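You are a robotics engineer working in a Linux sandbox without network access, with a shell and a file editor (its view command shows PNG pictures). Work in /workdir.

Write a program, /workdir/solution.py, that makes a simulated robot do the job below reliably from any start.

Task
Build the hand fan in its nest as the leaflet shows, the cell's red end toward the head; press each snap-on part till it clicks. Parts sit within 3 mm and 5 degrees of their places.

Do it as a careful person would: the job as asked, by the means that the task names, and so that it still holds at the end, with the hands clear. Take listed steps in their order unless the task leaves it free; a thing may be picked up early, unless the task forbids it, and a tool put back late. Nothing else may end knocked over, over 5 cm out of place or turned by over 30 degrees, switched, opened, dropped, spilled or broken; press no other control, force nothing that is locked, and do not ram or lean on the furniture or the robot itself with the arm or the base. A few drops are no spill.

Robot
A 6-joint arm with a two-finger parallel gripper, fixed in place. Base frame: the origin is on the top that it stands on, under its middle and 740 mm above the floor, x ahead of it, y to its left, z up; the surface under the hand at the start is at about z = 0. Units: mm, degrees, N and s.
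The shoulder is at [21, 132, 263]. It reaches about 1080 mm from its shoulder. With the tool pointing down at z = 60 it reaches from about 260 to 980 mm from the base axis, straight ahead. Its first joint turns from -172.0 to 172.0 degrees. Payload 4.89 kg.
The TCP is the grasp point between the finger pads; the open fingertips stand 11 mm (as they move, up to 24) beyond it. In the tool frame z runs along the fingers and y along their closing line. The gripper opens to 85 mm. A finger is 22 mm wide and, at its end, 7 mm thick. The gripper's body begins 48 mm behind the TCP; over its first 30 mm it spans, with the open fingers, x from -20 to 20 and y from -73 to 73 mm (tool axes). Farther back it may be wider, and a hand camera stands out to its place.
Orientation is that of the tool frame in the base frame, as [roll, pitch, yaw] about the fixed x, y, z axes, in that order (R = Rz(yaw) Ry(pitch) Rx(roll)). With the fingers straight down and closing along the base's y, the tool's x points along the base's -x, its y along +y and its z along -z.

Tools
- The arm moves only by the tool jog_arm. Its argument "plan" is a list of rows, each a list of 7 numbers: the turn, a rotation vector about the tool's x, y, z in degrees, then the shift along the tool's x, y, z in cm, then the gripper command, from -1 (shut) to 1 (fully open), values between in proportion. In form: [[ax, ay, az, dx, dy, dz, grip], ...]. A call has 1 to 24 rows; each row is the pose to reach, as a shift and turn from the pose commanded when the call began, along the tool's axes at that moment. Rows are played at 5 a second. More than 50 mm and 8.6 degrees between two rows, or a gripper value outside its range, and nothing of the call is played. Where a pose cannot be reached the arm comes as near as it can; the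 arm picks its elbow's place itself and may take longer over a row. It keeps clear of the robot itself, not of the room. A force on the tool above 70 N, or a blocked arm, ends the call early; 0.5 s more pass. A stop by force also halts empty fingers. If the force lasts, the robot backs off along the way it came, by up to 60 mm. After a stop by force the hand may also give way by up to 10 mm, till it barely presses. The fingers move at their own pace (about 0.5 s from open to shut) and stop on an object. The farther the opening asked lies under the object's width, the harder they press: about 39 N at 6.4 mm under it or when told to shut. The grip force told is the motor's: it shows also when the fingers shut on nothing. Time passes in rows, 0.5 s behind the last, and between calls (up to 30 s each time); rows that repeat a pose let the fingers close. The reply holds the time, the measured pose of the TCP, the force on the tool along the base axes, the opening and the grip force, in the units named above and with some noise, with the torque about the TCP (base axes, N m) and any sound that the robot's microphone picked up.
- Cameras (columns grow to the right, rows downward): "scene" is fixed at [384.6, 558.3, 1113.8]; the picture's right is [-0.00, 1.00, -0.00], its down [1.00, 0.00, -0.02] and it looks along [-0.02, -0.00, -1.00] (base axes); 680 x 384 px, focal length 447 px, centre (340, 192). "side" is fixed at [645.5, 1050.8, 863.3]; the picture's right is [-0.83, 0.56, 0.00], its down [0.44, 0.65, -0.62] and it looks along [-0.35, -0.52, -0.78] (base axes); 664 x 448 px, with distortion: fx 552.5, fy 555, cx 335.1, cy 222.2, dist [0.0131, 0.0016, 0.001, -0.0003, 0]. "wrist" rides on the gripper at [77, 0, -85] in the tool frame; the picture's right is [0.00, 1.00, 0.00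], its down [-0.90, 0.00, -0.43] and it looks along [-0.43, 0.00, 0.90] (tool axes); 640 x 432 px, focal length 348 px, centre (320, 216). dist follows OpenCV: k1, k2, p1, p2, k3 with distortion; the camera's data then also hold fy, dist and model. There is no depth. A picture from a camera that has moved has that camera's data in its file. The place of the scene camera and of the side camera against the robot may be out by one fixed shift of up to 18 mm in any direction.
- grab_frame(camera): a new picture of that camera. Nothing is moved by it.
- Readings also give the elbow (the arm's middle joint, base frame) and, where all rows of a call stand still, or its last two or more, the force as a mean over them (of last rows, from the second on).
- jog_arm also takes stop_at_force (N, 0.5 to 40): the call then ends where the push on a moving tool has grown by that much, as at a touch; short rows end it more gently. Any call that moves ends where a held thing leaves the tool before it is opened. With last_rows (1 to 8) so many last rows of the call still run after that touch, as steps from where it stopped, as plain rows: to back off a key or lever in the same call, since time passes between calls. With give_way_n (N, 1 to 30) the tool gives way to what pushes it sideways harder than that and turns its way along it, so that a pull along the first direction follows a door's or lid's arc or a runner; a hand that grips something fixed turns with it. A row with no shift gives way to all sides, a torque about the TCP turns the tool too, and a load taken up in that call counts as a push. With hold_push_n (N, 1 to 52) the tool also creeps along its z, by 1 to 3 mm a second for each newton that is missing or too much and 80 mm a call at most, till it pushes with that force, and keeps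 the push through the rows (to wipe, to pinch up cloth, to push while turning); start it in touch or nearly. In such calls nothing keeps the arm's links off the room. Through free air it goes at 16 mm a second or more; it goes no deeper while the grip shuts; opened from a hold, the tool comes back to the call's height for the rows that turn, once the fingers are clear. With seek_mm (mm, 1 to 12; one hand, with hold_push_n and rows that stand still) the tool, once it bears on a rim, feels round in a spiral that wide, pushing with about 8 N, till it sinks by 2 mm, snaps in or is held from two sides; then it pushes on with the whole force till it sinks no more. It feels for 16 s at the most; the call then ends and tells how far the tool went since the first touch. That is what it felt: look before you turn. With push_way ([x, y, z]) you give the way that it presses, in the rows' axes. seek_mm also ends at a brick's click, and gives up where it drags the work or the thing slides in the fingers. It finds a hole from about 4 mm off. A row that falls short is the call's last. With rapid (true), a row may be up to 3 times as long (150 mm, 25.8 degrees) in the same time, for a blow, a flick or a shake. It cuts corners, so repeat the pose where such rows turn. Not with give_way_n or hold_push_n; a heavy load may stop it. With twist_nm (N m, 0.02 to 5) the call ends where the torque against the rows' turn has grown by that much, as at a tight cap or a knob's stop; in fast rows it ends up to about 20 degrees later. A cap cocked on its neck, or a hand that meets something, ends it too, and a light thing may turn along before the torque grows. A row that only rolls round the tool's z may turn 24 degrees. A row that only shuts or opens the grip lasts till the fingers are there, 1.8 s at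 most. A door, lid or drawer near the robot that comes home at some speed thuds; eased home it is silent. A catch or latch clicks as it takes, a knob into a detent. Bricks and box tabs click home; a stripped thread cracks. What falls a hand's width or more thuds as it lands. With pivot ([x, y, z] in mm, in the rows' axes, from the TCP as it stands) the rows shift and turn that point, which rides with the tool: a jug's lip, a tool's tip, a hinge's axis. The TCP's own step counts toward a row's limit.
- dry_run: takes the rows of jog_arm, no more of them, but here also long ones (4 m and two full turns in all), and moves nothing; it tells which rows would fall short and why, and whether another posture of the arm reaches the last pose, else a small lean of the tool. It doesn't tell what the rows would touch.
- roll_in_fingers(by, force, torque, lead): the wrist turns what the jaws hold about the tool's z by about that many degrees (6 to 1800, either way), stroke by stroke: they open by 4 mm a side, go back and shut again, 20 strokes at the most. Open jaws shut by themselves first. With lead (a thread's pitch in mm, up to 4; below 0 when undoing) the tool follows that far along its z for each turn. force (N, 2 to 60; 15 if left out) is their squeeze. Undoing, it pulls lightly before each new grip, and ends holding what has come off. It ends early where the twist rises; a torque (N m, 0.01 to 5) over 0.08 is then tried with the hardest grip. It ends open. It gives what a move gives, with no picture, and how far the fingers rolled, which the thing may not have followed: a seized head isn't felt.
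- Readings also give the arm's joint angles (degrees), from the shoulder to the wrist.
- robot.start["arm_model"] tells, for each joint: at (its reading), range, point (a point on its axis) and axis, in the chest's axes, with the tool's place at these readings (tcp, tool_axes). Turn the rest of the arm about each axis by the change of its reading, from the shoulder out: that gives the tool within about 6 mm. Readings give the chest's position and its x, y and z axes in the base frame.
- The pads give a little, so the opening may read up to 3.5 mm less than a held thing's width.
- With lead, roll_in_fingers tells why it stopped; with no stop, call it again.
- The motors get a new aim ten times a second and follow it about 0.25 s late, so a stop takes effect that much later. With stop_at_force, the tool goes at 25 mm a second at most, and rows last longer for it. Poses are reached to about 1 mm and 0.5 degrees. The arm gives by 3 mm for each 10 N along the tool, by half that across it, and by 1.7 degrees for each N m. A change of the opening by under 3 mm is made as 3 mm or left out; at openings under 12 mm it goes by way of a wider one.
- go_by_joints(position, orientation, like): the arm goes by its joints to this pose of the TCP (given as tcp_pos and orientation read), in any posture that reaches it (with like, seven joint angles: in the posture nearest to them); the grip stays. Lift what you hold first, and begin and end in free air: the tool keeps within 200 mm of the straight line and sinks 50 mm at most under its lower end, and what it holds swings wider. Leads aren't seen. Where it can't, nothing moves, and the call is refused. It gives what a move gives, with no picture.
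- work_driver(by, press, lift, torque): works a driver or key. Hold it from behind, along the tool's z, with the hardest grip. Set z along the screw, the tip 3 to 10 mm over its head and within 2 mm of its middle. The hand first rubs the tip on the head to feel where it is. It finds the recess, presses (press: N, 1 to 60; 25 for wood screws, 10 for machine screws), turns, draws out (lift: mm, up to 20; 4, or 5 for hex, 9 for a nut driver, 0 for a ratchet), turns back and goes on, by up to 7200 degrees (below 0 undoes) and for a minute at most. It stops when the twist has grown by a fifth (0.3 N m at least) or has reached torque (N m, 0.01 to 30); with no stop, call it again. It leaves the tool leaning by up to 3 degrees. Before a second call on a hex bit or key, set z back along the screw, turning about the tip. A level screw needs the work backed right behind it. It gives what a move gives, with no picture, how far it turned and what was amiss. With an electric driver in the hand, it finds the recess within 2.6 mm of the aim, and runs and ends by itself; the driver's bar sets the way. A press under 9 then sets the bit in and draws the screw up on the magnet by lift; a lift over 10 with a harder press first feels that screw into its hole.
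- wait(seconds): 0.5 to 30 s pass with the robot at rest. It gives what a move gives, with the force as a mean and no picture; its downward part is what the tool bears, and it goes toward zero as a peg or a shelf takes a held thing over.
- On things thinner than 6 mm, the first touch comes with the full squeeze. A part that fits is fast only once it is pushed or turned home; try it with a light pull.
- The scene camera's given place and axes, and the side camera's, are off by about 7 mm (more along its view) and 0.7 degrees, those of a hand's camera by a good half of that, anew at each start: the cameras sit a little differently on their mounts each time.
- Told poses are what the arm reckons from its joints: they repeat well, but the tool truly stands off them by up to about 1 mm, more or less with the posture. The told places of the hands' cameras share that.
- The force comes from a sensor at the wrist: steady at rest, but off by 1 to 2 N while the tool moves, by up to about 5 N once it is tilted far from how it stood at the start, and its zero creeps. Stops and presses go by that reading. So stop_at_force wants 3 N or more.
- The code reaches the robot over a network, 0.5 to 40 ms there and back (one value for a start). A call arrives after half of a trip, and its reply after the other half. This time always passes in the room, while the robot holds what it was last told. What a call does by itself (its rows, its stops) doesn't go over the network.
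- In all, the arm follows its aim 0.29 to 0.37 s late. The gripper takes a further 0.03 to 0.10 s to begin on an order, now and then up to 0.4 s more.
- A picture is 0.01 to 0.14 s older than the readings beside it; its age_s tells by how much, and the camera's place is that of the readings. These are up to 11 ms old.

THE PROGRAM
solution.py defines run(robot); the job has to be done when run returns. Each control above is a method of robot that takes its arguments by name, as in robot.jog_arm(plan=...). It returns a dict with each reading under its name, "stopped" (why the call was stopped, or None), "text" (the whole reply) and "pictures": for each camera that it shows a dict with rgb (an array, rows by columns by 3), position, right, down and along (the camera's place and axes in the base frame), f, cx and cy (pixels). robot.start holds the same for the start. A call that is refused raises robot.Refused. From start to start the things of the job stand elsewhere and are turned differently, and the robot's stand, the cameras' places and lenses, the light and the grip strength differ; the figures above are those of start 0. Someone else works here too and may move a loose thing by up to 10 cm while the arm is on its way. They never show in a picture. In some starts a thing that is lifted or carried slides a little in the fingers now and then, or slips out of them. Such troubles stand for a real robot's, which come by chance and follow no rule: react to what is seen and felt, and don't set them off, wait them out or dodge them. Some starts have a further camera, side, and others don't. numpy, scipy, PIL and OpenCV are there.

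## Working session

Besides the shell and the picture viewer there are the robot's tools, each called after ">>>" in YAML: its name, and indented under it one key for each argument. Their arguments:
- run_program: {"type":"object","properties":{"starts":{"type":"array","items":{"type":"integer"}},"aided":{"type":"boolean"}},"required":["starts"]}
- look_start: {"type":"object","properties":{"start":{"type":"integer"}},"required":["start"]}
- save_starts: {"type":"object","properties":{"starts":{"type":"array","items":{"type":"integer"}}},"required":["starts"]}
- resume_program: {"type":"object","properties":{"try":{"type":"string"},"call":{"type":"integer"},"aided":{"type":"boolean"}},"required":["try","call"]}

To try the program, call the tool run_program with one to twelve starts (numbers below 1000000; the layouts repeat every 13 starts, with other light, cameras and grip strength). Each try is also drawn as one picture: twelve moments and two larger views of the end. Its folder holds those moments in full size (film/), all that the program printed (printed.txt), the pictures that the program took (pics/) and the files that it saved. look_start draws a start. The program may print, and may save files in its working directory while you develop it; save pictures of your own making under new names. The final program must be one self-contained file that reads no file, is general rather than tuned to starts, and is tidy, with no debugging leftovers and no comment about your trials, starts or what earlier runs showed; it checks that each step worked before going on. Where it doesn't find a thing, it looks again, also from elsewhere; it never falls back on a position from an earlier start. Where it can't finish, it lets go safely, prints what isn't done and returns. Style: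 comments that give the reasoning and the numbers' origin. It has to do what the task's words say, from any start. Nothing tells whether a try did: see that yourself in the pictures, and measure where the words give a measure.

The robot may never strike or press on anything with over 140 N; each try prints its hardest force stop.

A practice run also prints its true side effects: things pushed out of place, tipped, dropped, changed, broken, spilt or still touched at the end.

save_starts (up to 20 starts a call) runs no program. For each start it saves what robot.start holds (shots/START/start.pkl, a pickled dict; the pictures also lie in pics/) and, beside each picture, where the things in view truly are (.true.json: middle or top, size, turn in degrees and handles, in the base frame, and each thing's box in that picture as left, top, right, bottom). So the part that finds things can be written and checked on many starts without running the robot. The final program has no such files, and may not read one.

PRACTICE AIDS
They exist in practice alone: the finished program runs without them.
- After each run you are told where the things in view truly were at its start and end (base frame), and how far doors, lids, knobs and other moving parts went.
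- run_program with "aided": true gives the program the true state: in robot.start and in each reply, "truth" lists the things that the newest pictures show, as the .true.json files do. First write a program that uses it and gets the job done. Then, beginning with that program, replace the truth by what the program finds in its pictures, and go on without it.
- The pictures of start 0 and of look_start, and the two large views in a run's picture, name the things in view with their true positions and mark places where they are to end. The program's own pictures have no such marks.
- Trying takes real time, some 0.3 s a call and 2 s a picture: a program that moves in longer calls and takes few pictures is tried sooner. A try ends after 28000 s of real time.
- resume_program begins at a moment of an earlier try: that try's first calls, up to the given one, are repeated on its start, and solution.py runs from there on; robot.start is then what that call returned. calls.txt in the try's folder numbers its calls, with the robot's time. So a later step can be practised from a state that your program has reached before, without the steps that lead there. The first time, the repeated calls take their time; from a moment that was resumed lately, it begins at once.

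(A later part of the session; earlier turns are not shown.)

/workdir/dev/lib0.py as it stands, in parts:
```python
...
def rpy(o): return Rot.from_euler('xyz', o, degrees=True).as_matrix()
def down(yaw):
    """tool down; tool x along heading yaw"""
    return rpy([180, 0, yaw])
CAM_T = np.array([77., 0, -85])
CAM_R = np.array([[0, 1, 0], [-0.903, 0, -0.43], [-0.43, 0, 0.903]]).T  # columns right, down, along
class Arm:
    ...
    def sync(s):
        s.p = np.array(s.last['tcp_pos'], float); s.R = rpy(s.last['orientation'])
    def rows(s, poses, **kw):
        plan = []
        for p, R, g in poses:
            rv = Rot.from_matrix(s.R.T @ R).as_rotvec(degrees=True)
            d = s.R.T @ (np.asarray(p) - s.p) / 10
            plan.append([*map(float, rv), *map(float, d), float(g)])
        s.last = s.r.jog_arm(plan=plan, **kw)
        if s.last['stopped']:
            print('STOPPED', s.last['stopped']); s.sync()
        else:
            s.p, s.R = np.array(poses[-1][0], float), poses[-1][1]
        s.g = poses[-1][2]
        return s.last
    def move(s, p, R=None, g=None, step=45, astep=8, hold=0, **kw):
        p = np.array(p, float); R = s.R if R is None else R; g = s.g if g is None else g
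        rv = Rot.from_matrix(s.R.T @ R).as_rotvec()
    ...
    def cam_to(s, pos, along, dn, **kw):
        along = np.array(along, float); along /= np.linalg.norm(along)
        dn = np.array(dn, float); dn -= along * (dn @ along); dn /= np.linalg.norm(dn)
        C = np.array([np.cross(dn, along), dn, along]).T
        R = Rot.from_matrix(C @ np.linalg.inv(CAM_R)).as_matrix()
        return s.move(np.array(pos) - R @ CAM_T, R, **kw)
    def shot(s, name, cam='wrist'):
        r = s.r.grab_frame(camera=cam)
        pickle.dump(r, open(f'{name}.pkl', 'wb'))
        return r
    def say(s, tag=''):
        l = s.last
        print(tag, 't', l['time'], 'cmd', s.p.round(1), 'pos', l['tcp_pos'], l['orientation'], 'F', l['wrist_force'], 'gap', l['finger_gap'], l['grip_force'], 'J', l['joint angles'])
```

```bash
cd /workdir && cat > dev/view.py <<'EOF'
import sys,pickle,cv2,numpy as np
def load(f,cam='wrist'):
    return pickle.load(open(f,'rb'))['pictures'][cam]
def montage(files,out,cols=2,scale=1.0,rot=False):
    ims=[]
    for f in files:
        im=cv2.imread(f) if f.endswith('png') else load(f)['rgb'][:,:,::-1]
        if rot: im=im[::-1,::-1]
        im=cv2.resize(np.ascontiguousarray(im),None,fx=scale,fy=scale,interpolation=cv2.INTER_CUBIC)
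        cv2.putText(im,f.split('/')[-1],(5,15),0,0.5,(0,255,255),1)
        ims.append(im)
    while len(ims)%cols: ims.append(np.zeros_like(ims[0]))
    cv2.imwrite(out,np.vstack([np.hstack(ims[i:i+cols]) for i in range(0,len(ims),cols)]))
if __name__=='__main__':
    montage(sys.argv[5:],sys.argv[1],int(sys.argv[2]),float(sys.argv[3]),sys.argv[4]=='r')
EOF
python3 dev/view.py dev/m1.png 1 2.2 r runs/003_start2/L_all.pkl; python3 dev/view.py dev/m2.png 3 1 r runs/003_start2/L_[0-8].pkl
```

```text
(no output)
```

View /workdir/dev/m1.png

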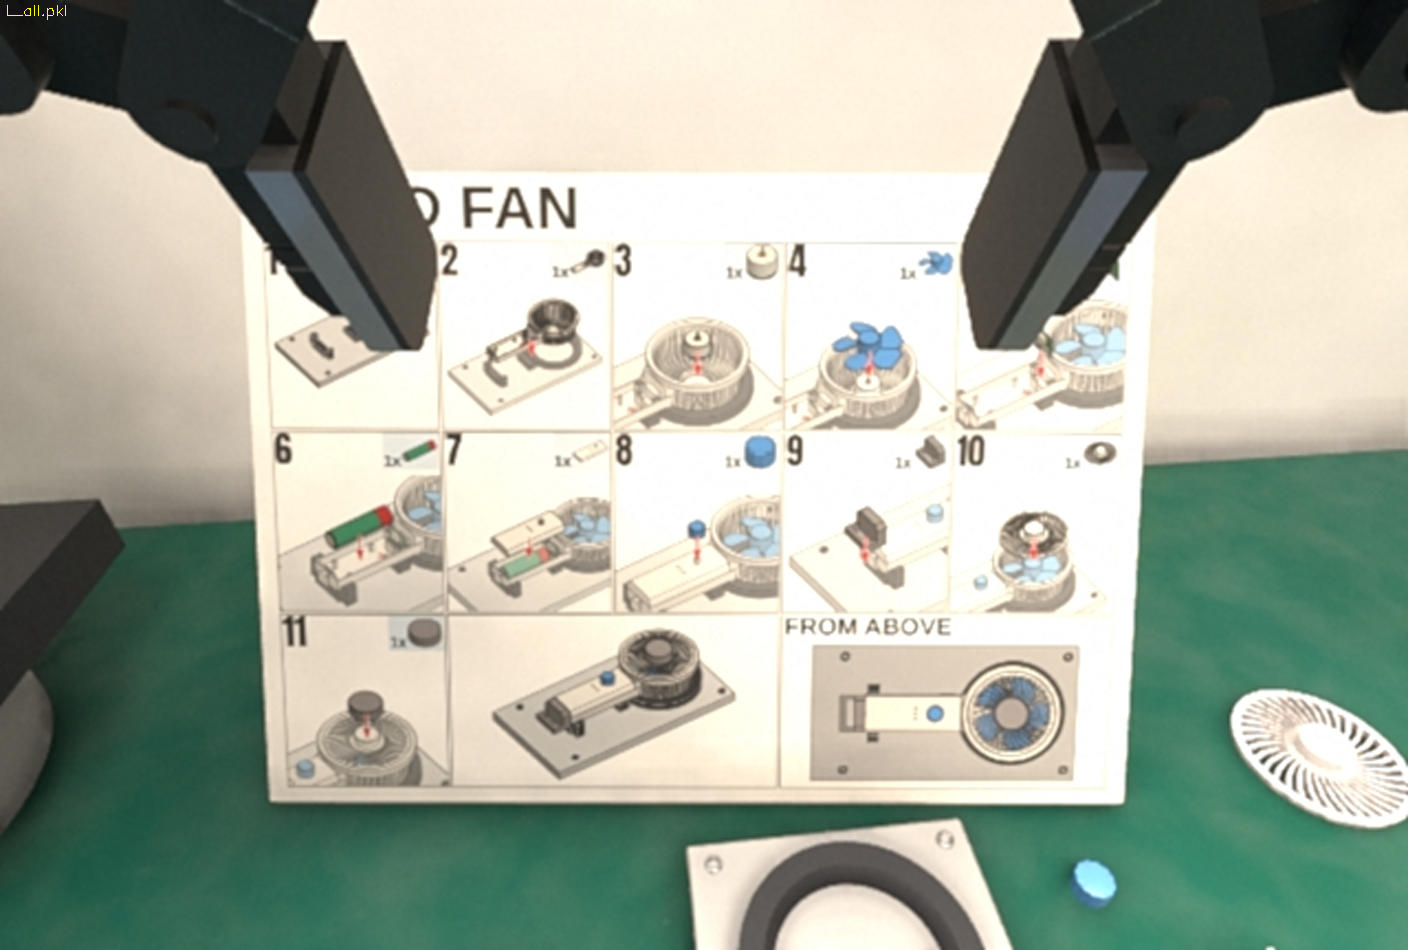

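View /workdir/dev/m2.png

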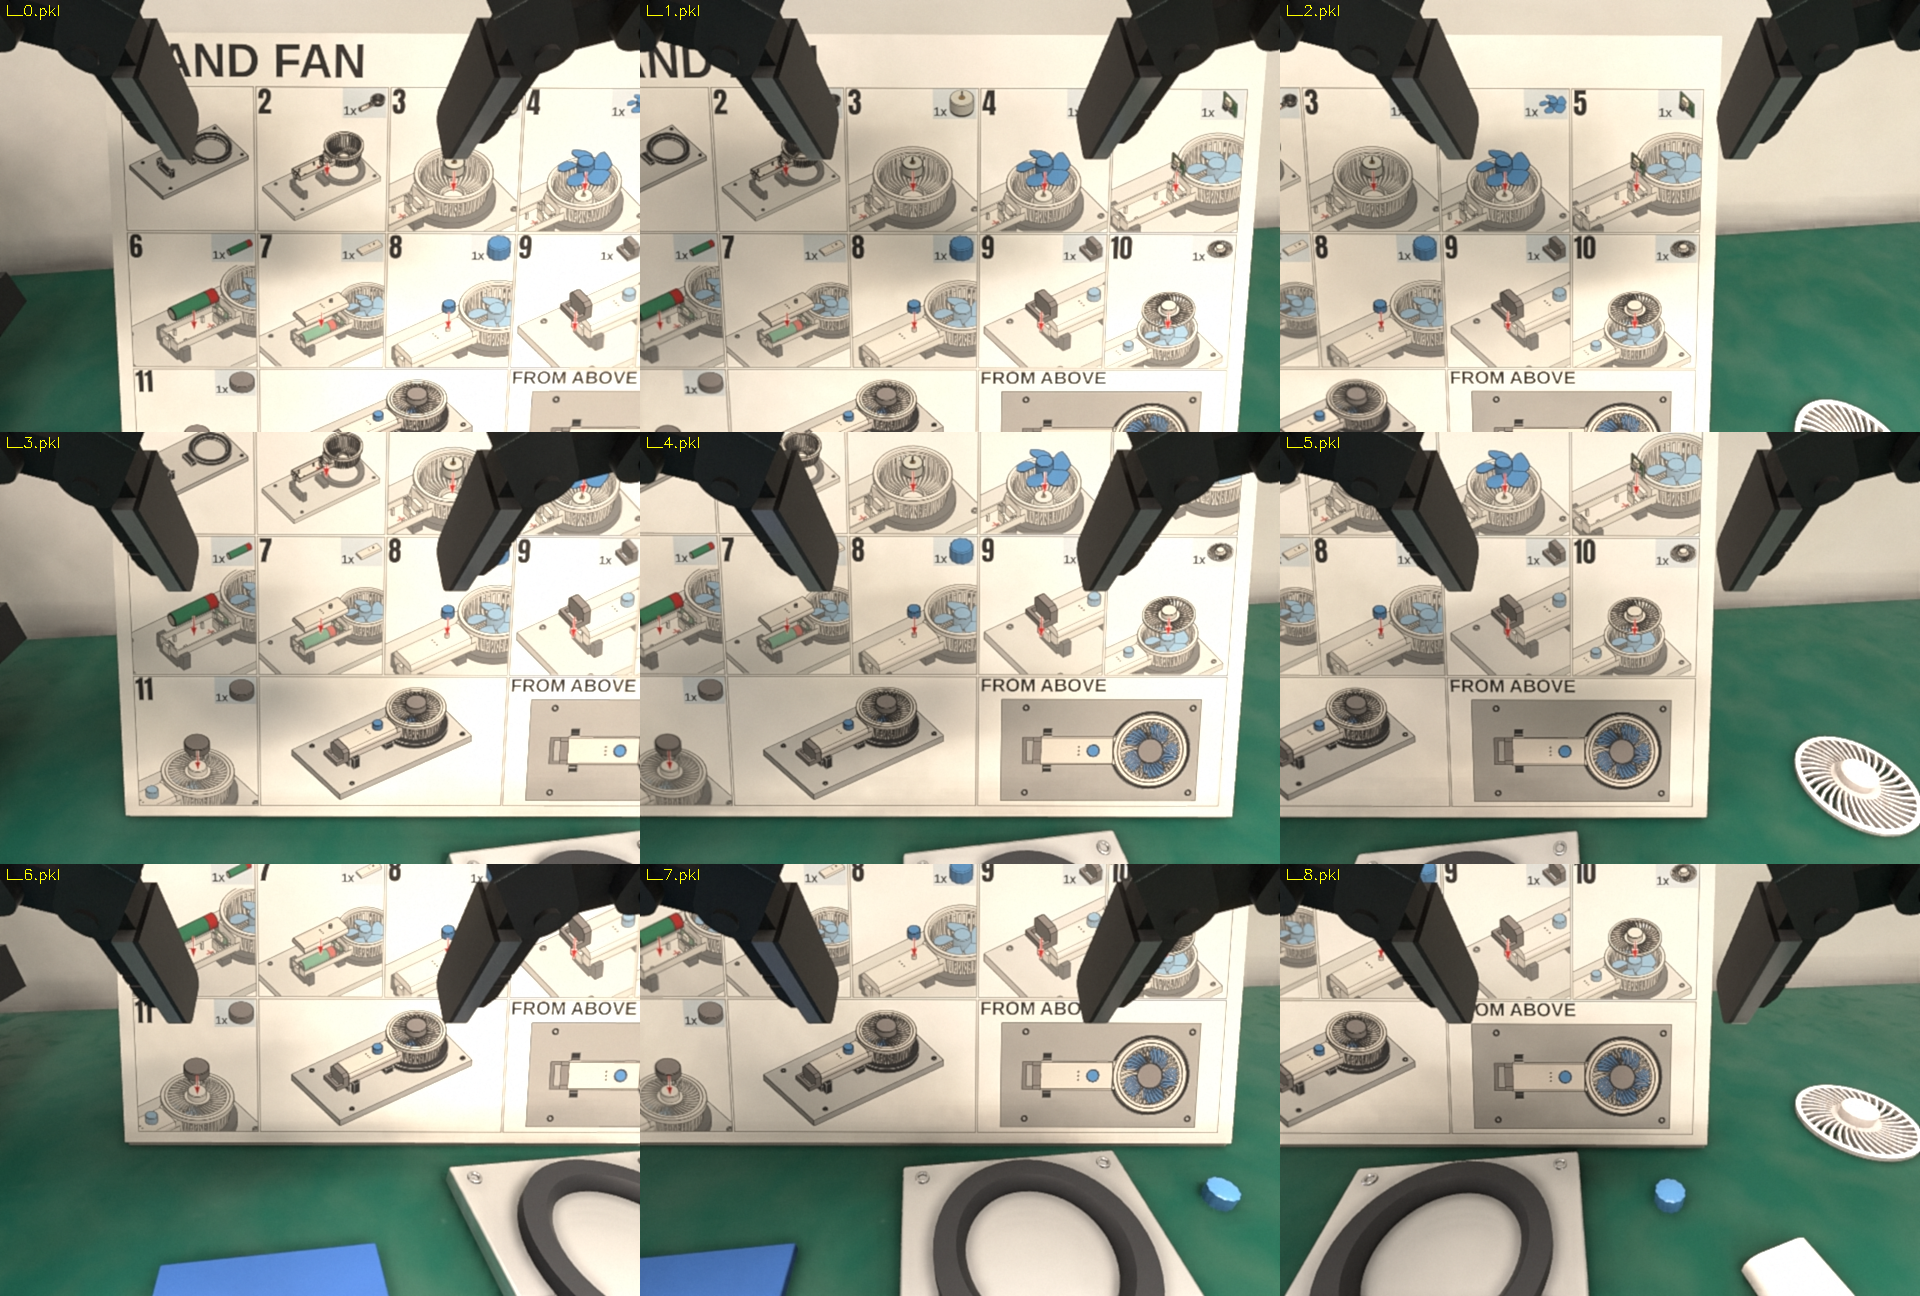

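```bash
cd /workdir && python3 - <<'EOF'
import re
s=open('dev/lib0.py').read()
s=s.replace("""        else:
            s.p, s.R = np.array(poses[-1][0], float), poses[-1][1]
""","""        else:
            s.p, s.R = np.array(poses[-1][0], float), poses[-1][1]
            if np.linalg.norm(s.p - s.last['tcp_pos']) > 6 or np.degrees(Rot.from_matrix(s.R.T @ rpy(s.last['orientation'])).magnitude()) > 3:
                print('SHORT', s.p, s.last['text']); s.sync()
""")
open('dev/lib0.py','w').write(s)
EOF
cat > dev/e2.py <<'EOF'
def run(robot):
    a = Arm(robot)
    r = a.move([300, 450, 330])
    a.move([300, 450, 330], down(270)); a.move([300, 450, 330], down(0))
    c = np.array([-62., 453, 133]); yaw = np.radians(84)
    u = np.array([np.cos(yaw), np.sin(yaw), 0]); n = np.array([np.sin(yaw), -np.cos(yaw), 0])
    t = np.radians(35)
    N = n * np.cos(t) + np.array([0, 0, np.sin(t)]); up = -n * np.sin(t) + np.array([0, 0, np.cos(t)])
    a.cam_to(c + N * 380, -N, up, hold=2)
    k = 0
    for w, v in ((0, 85), (140, 85), (120, -5), (0, -5), (-100, -5), (120, -90), (0, -90)):
        a.cam_to(c + N * 180 + u * w + up * v, -N, up, hold=2); a.say(); a.shot(f'L_{k}'); k += 1
    a.move([250, 500, 250])
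    T = {'shell': [318, 385, 23], 'board': [348, 723, 3], 'motor': [475, 202, 12], 'rotor': [243, 206, 8], 'cell': [280, 683, 15], 'cover': [176, 667, 10], 'knob': [93, 616, 5], 'guard': [40, 772, 7], 'cap': [186, 802, 5], 'nest': [200, 510, 10]}
    a.move([250, 500, 250], down(270))
    a.move([250, 500, 250], down(200))
    for nme in ('nest', 'shell', 'board', 'cell', 'cover', 'knob', 'cap', 'guard'):
        p = np.array(T[nme], float)
        for j, hd in enumerate((270, 180)):
            R = down(hd)
            al = R @ CAM_R[:, 2]
            d = 210 if nme in ('nest', 'shell') else 150
            if nme == 'guard' and hd == 180: continue
            a.move(a.p + [0, 0, 60])
            pos = p - al * d - R @ CAM_T
            a.move([pos[0], pos[1], a.p[2]], R); a.move(pos, R, hold=2); a.say(nme); a.shot(f'P_{nme}{j}')
EOF
cat dev/lib0.py dev/e2.py > solution.py
```

```text
(no output)
```

>>> run_program:
  starts: [2]
  aided: true

```text
start 2: the program ran to its end; ended at 109 s after 81 calls; force stops 0; side effects: none; picture: runs/004_start2/film.png
truly, at the start (base frame, mm): rear shell middle [318.0, 385.0, 23.0], turned -162.0 degrees; circuit board middle [348.0, 723.0, 3.0], turned -71.0 degrees; fan motor middle [475.0, 202.0, 12.0], turned 19.0 degrees; small rotor middle [243.0, 206.0, 8.0], turned 116.0 degrees; battery cell middle [280.0, 683.0, 15.0], turned 90.0 degrees; handle cover middle [176.0, 667.0, 10.0], turned -77.0 degrees; speed knob middle [93.0, 616.0, 5.0], turned -37.0 degrees; tail loop middle [125.0, 187.0, 12.0], turned -83.0 degrees; front guard middle [40.0, 772.0, 7.0], turned -161.0 degrees; hub cap middle [186.0, 802.0, 5.0], turned 7.0 degrees; shell rest middle [199.0, 330.0, 8.0], turned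 90.0 degrees; cell holder middle [280.0, 660.0, 7.0], turned 90.0 degrees; hand fan leaflet middle [-62.0, 453.0, 133.0], turned 84.0 degrees
truly, at the end (base frame, mm): rear shell middle [318.0, 385.0, 23.0], turned -162.0 degrees; circuit board middle [348.0, 723.0, 3.0], turned -71.0 degrees; fan motor middle [475.0, 202.0, 12.0], turned 19.0 degrees; small rotor middle [243.0, 206.0, 8.0], turned 116.0 degrees; battery cell middle [280.0, 683.0, 15.0], turned 90.0 degrees; handle cover middle [176.0, 667.0, 10.0], turned -77.0 degrees; speed knob middle [93.0, 616.0, 5.0], turned -37.0 degrees; tail loop middle [125.0, 187.0, 12.0], turned -83.0 degrees; front guard middle [40.0, 772.0, 7.0], turned -161.0 degrees; hub cap middle [186.0, 802.0, 5.0], turned 7.0 degrees; cell holder middle [280.0, 660.0, 7.0], turned 90.0 degrees; hand fan leaflet middle [-62.0, 453.0, 133.0], turned 84.0 degrees
F [2.5, -1.5, -0.1] gap 85.1 0.1 J [60.9, 12.7, 0.0, 131.9, 132.3, 62.9, -116.0]
nest t 33.6 cmd [200.  496.7 114.6] pos [200.3, 497.0, 114.2] [-179.9, 0.1, -90.0] F [-0.5, -0.2, 0.7] gap 85.1 0.1 J [59.2, 20.8, 0.0, 120.1, 141.0, 90.1, -30.8]
nest t 38.9 cmd [186.7 510.  114.6] pos [187.3, 510.2, 114.4] [179.9, -0.1, -180.0] F [0.2, -0.5, 0.1] gap 85.1 0.0 J [61.1, 21.7, 0.0, 118.6, 140.4, 89.8, 61.2]
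shell t 44.3 cmd [318.  371.7 127.6] pos [318.3, 371.6, 127.5] [179.8, 0.0, -90.1] F [-0.5, -0.5, -0.1] gap 85.1 0.0 J [37.9, 12.3, 0.0, 129.6, 141.8, 89.9, -52.0]
shell t 49.7 cmd [304.7 385.  127.6] pos [304.7, 385.0, 127.3] [179.9, 0.0, -180.0] F [-0.1, -0.6, 0.8] gap 85.1 0.1 J [40.5, 12.7, 0.0, 129.1, 141.9, 89.9, 40.5]
board t 55.3 cmd [348.  735.5  53.5] pos [348.8, 735.8, 53.6] [-180.0, 0.0, -90.0] F [-0.4, -0.5, 0.0] gap 85.1 0.2 J [58.8, 55.1, 0.0, 67.5, 122.5, 90.0, -31.2]
board t 60.6 cmd [360.5 723.   53.5] pos [360.8, 722.7, 53.7] [179.9, -0.2, 180.0] F [-0.3, -0.3, 0.1] gap 85.1 0.0 J [57.5, 54.1, 0.0, 69.4, 123.5, 89.8, 57.5]
cell t 66.0 cmd [280.  695.5  65.5] pos [280.1, 695.0, 65.7] [179.9, 0.1, -90.2] F [-0.2, -0.2, 0.4] gap 85.1 0.1 J [61.8, 47.0, 0.0, 81.8, 128.9, 89.8, -28.0]
cell t 71.4 cmd [292.5 683.   65.5] pos [293.0, 683.2, 65.5] [179.9, 0.0, 179.9] F [-0.6, -0.2, 0.4] gap 85.1 0.0 J [60.5, 46.2, 0.0, 83.3, 129.6, 90.0, 60.6]
cover t 76.8 cmd [176.  679.5  60.5] pos [176.5, 679.4, 60.5] [-179.9, 0.1, -90.1] F [-0.4, -0.4, 0.8] gap 85.1 0.0 J [69.1, 43.3, 0.0, 90.2, 133.6, 90.0, -20.8]
cover t 82.2 cmd [188.5 667.   60.5] pos [189.1, 667.4, 60.8] [179.9, 0.1, 179.9] F [-0.4, -0.1, 0.3] gap 85.1 0.1 J [67.7, 42.3, 0.0, 92.2, 134.7, 90.0, 67.8]
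knob t 87.5 cmd [ 93.  628.5  55.5] pos [93.3, 629.0, 55.4] [-180.0, 0.1, -90.3] F [-0.6, 0.0, 0.8] gap 85.1 0.1 J [74.7, 38.2, 0.0, 101.7, 140.0, 90.0, -15.0]
knob t 92.9 cmd [105.5 616.   55.5] pos [105.7, 616.3, 55.8] [-179.9, 0.1, -179.9] F [-0.4, -0.8, 0.1] gap 85.1 0.0 J [73.3, 37.1, 0.0, 103.8, 140.9, 90.1, 73.2]
cap t 98.3 cmd [186.  814.5  55.5] pos [186.8, 814.5, 55.7] [-179.9, 0.1, -89.8] F [-0.4, -0.4, 0.1] gap 85.1 0.0 J [71.8, 59.4, 0.0, 58.3, 117.9, 90.1, -18.3]
cap t 103.7 cmd [198.5 802.   55.5] pos [199.3, 802.0, 55.6] [-179.9, 0.0, -180.0] F [0.0, -0.7, 0.4] gap 85.1 0.2 J [70.7, 58.0, 0.0, 61.1, 119.0, 90.1, 70.7]
guard t 109.0 cmd [ 40.  784.5  57.5] pos [40.8, 784.6, 58.0] [-179.8, 0.2, -90.3] F [-0.7, -0.8, 0.5] gap 85.1 0.1 J [81.6, 54.0, 0.0, 68.9, 123.1, 90.1, -8.1]
```

```bash
cd /workdir && python3 dev/view.py dev/m1.png 2 1.5 r runs/004_start2/L_[0-3].pkl; python3 dev/view.py dev/m2.png 2 1.5 n runs/004_start2/P_{nest,shell}?.pkl;  python3 dev/view.py dev/m3.png 3 1 n runs/004_start2/P_{board,cell,cover,knob}?.pkl runs/004_start2/P_guard0.pkl; grep -n SHORT runs/004_start2/printed.txt
```

```text
(no output)
```

View /workdir/dev/m1.png

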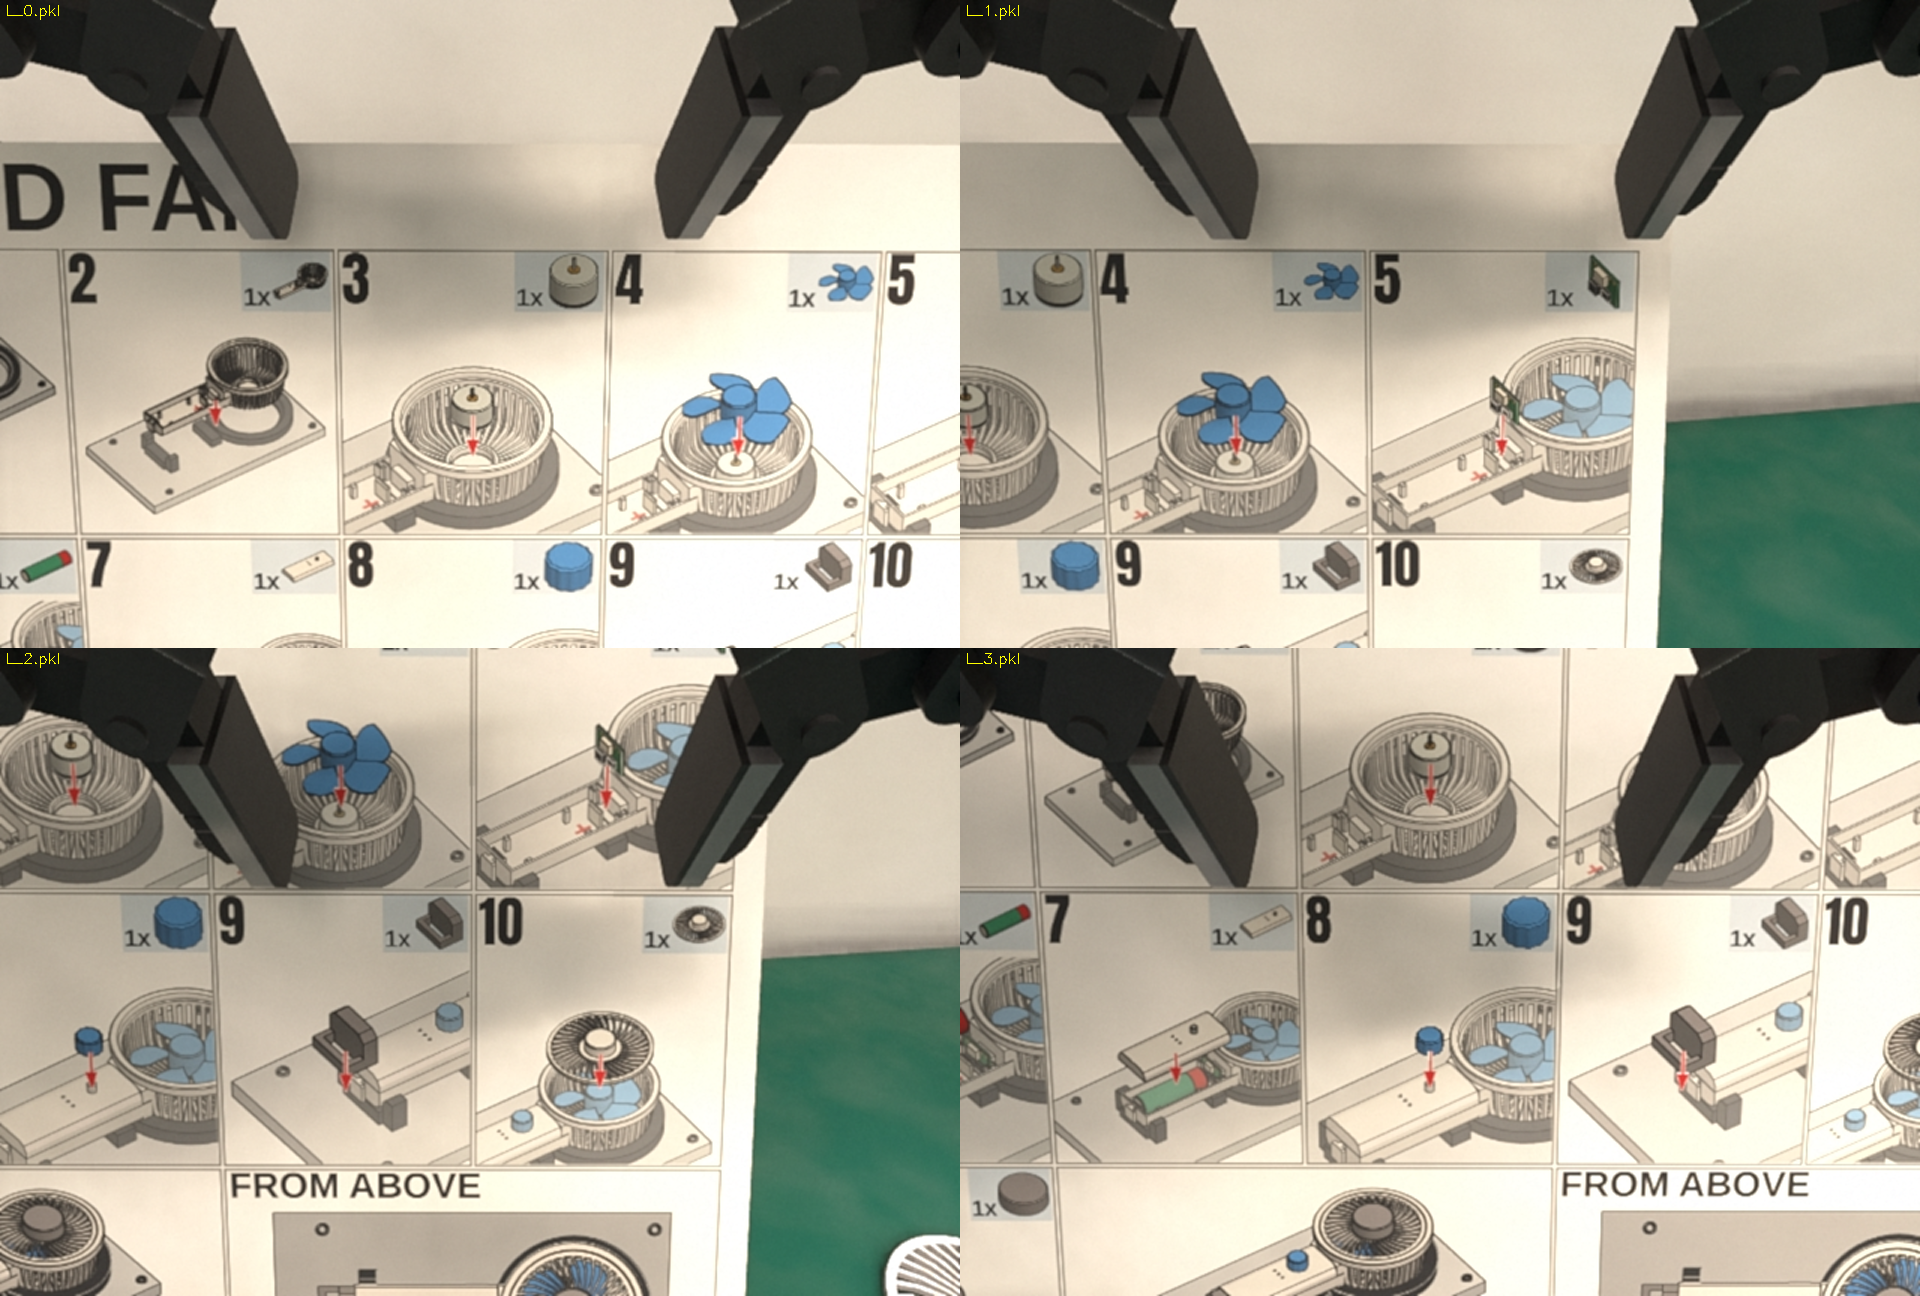

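View /workdir/dev/m2.png

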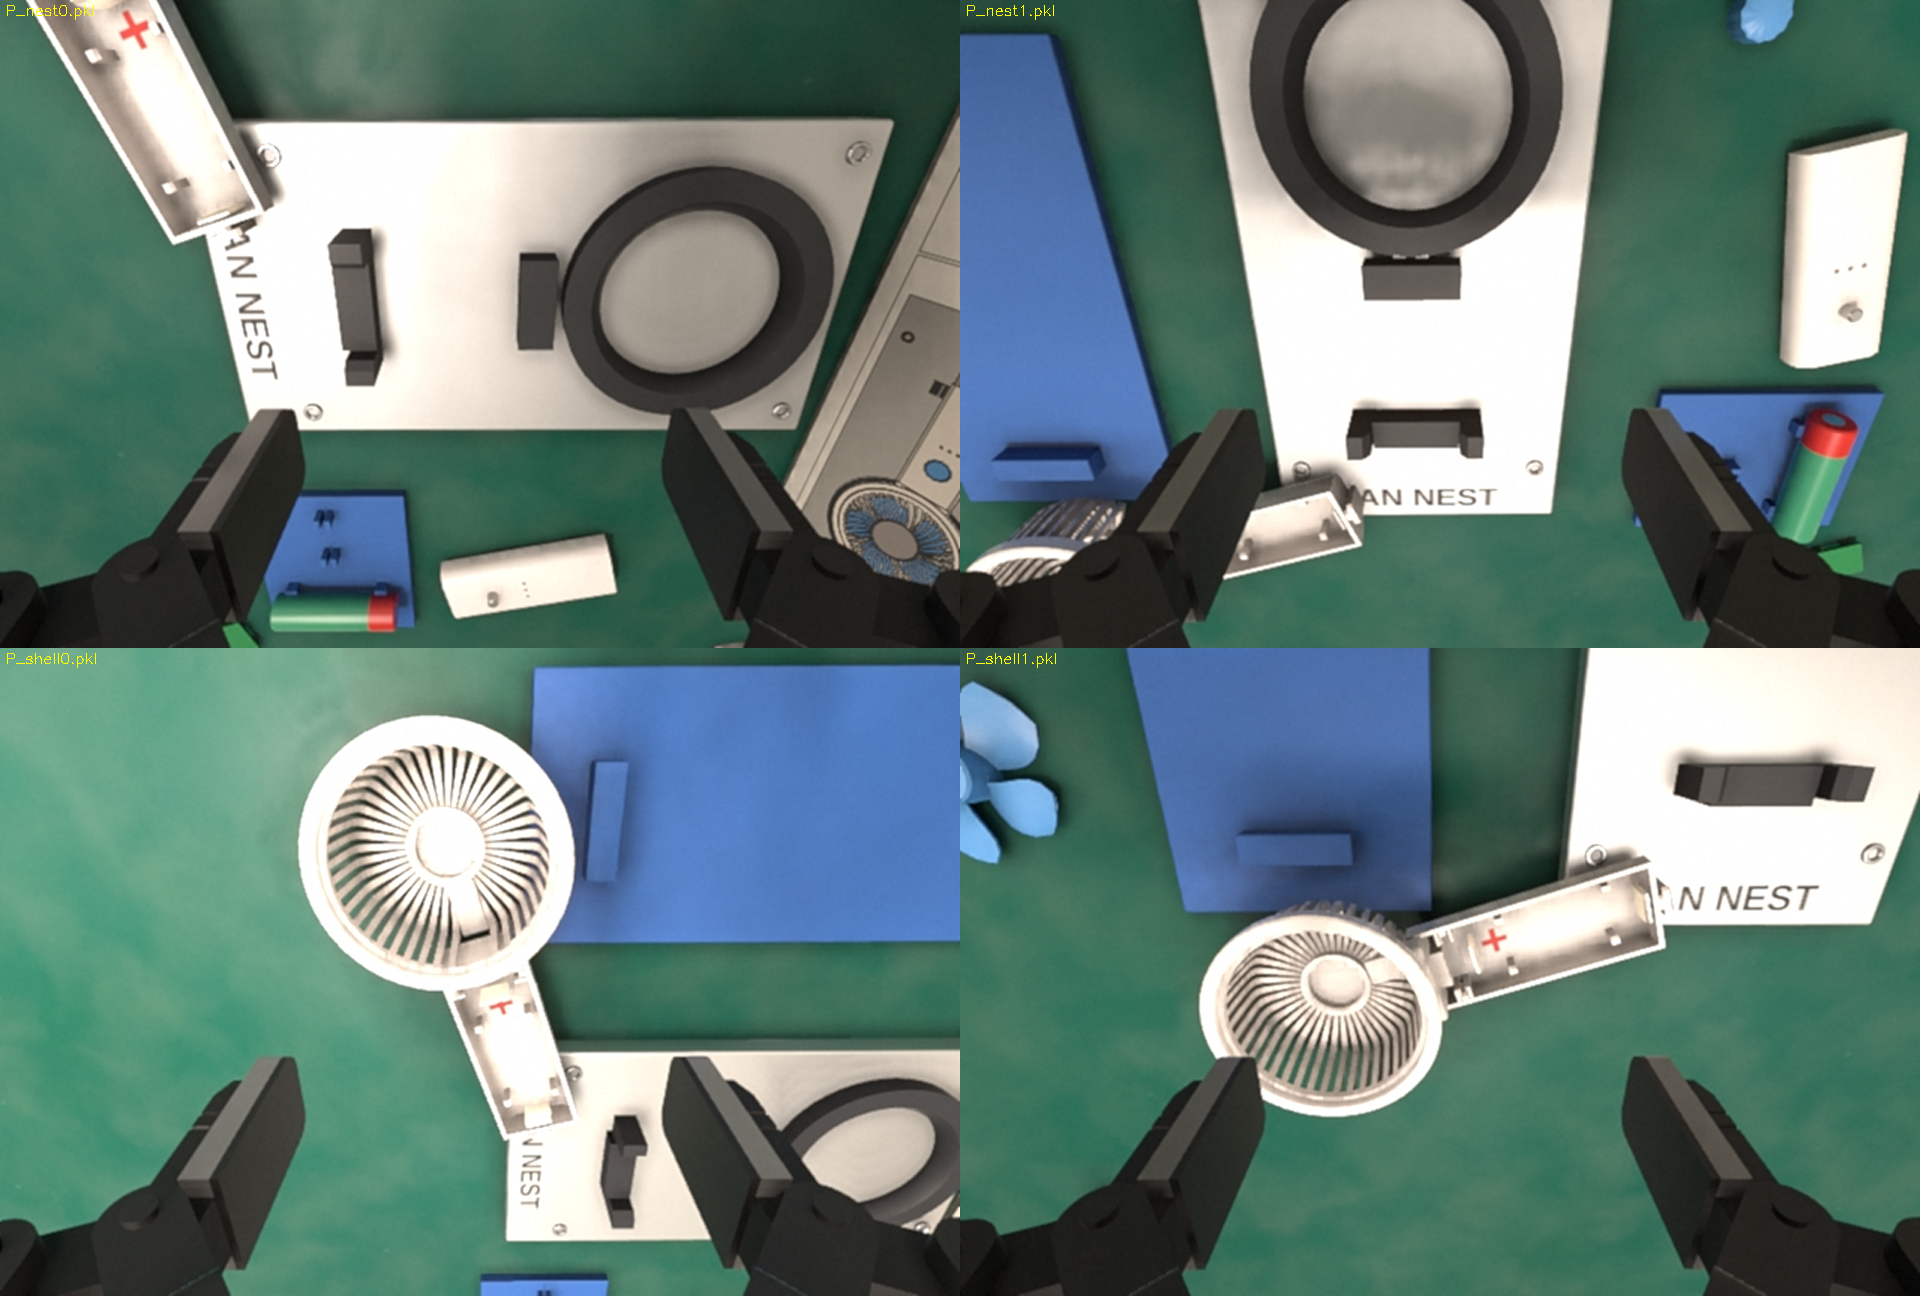

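View /workdir/dev/m3.png

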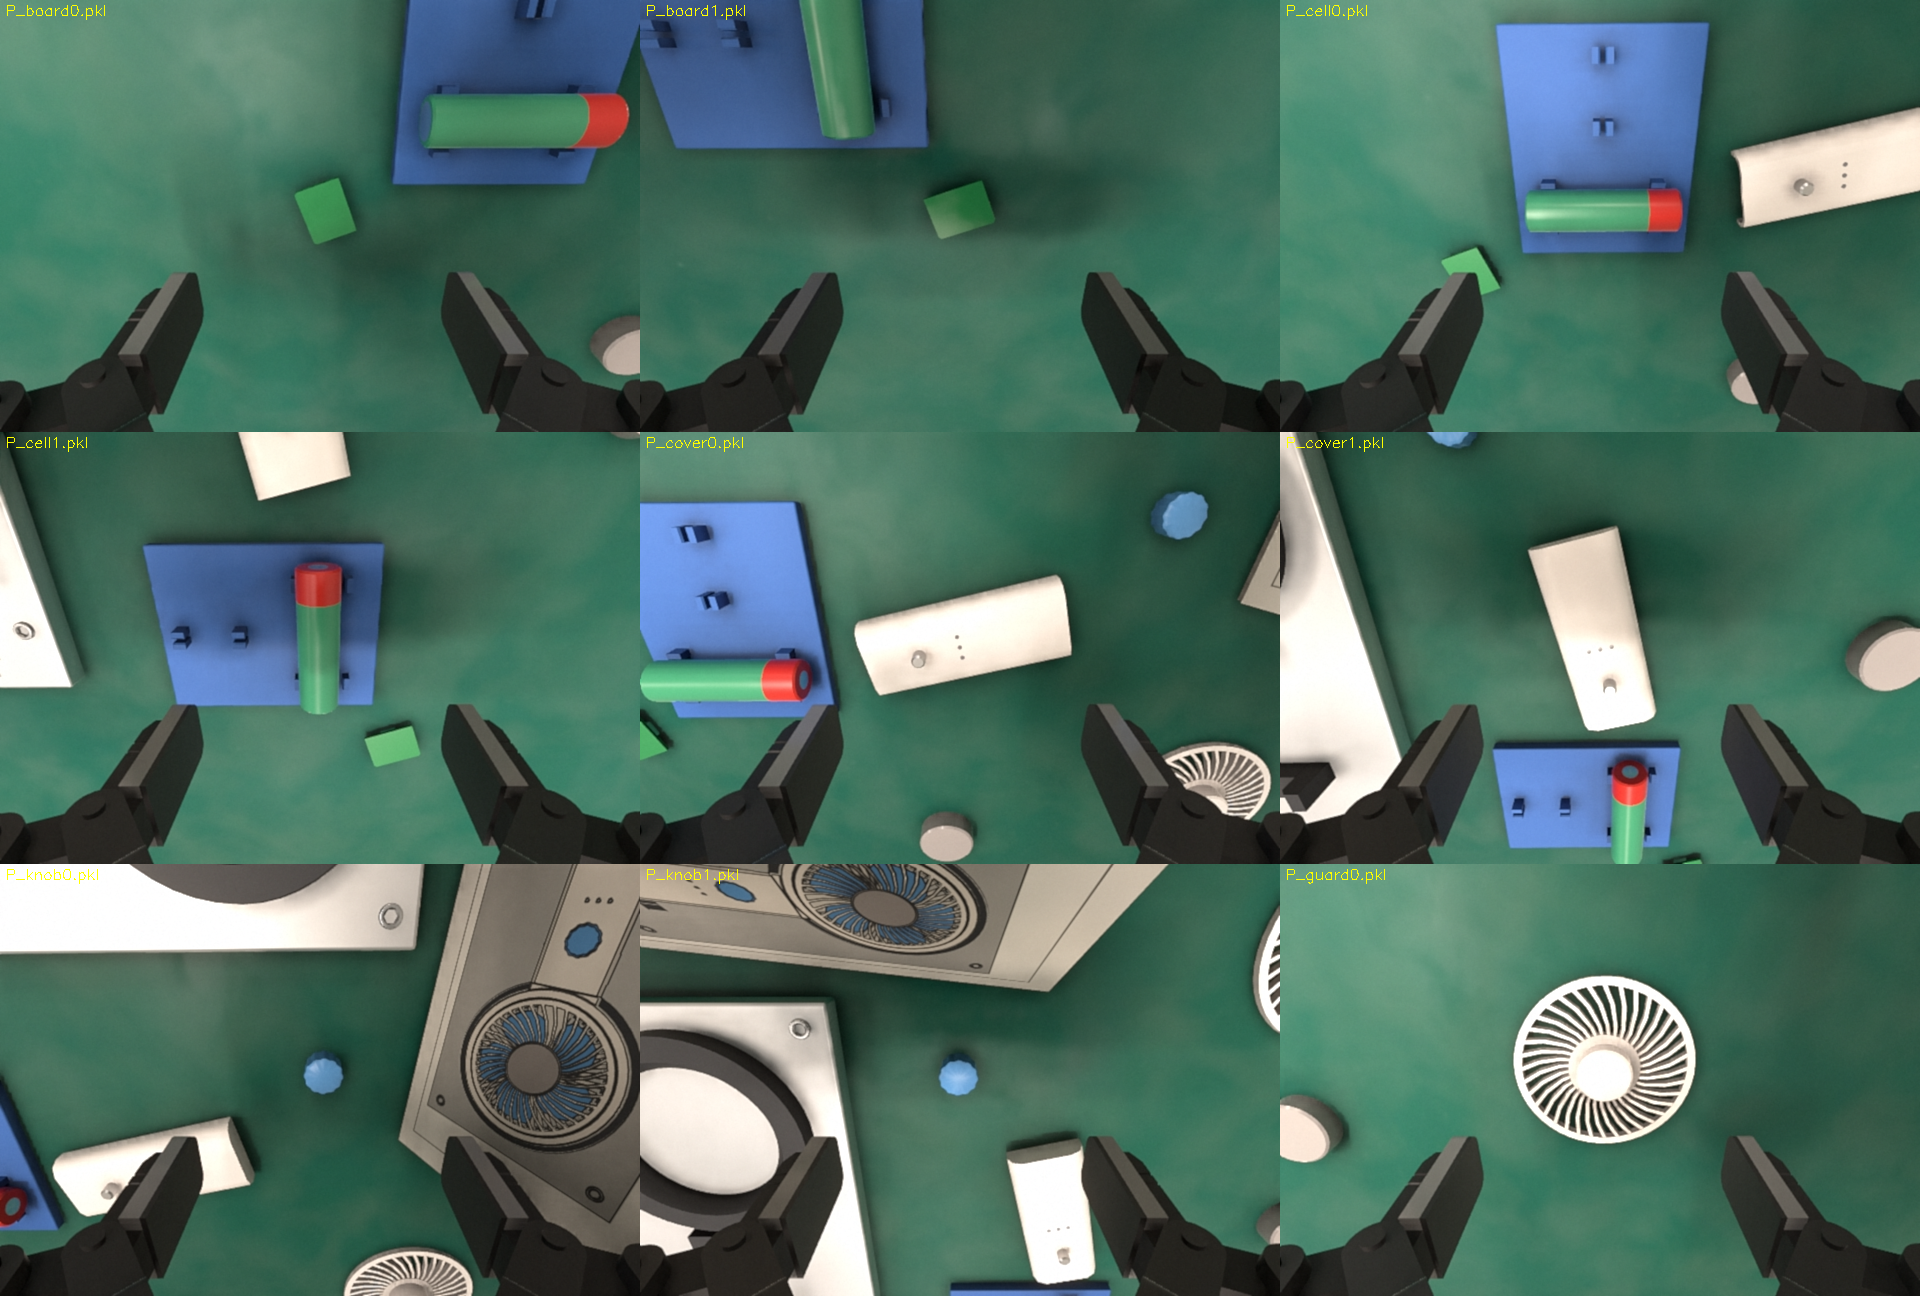

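```bash
cd /workdir && python3 - <<'EOF'
import sys; sys.path.insert(0,'dev')
from view import *
def crop(f,box,s,rot=True):
    im=load(f)['rgb'][:,:,::-1]
    if rot: im=im[::-1,::-1]
    x0,y0,x1,y1=box
    return cv2.resize(np.ascontiguousarray(im[y0:y1,x0:x1]),None,fx=s,fy=s,interpolation=cv2.INTER_LANCZOS4)
a=crop('runs/004_start2/L_1.pkl',(270,160,460,360),4)
b=crop('runs/004_start2/L_2.pkl',(135,155,325,355),4)
cv2.imwrite('dev/m1.png',np.hstack([a,b]))
montage(['runs/004_start2/L_4.pkl','runs/004_start2/L_5.pkl','runs/004_start2/L_6.pkl'],'dev/m2.png',2,1.5,True)
EOF
```

```text
(no output)
```

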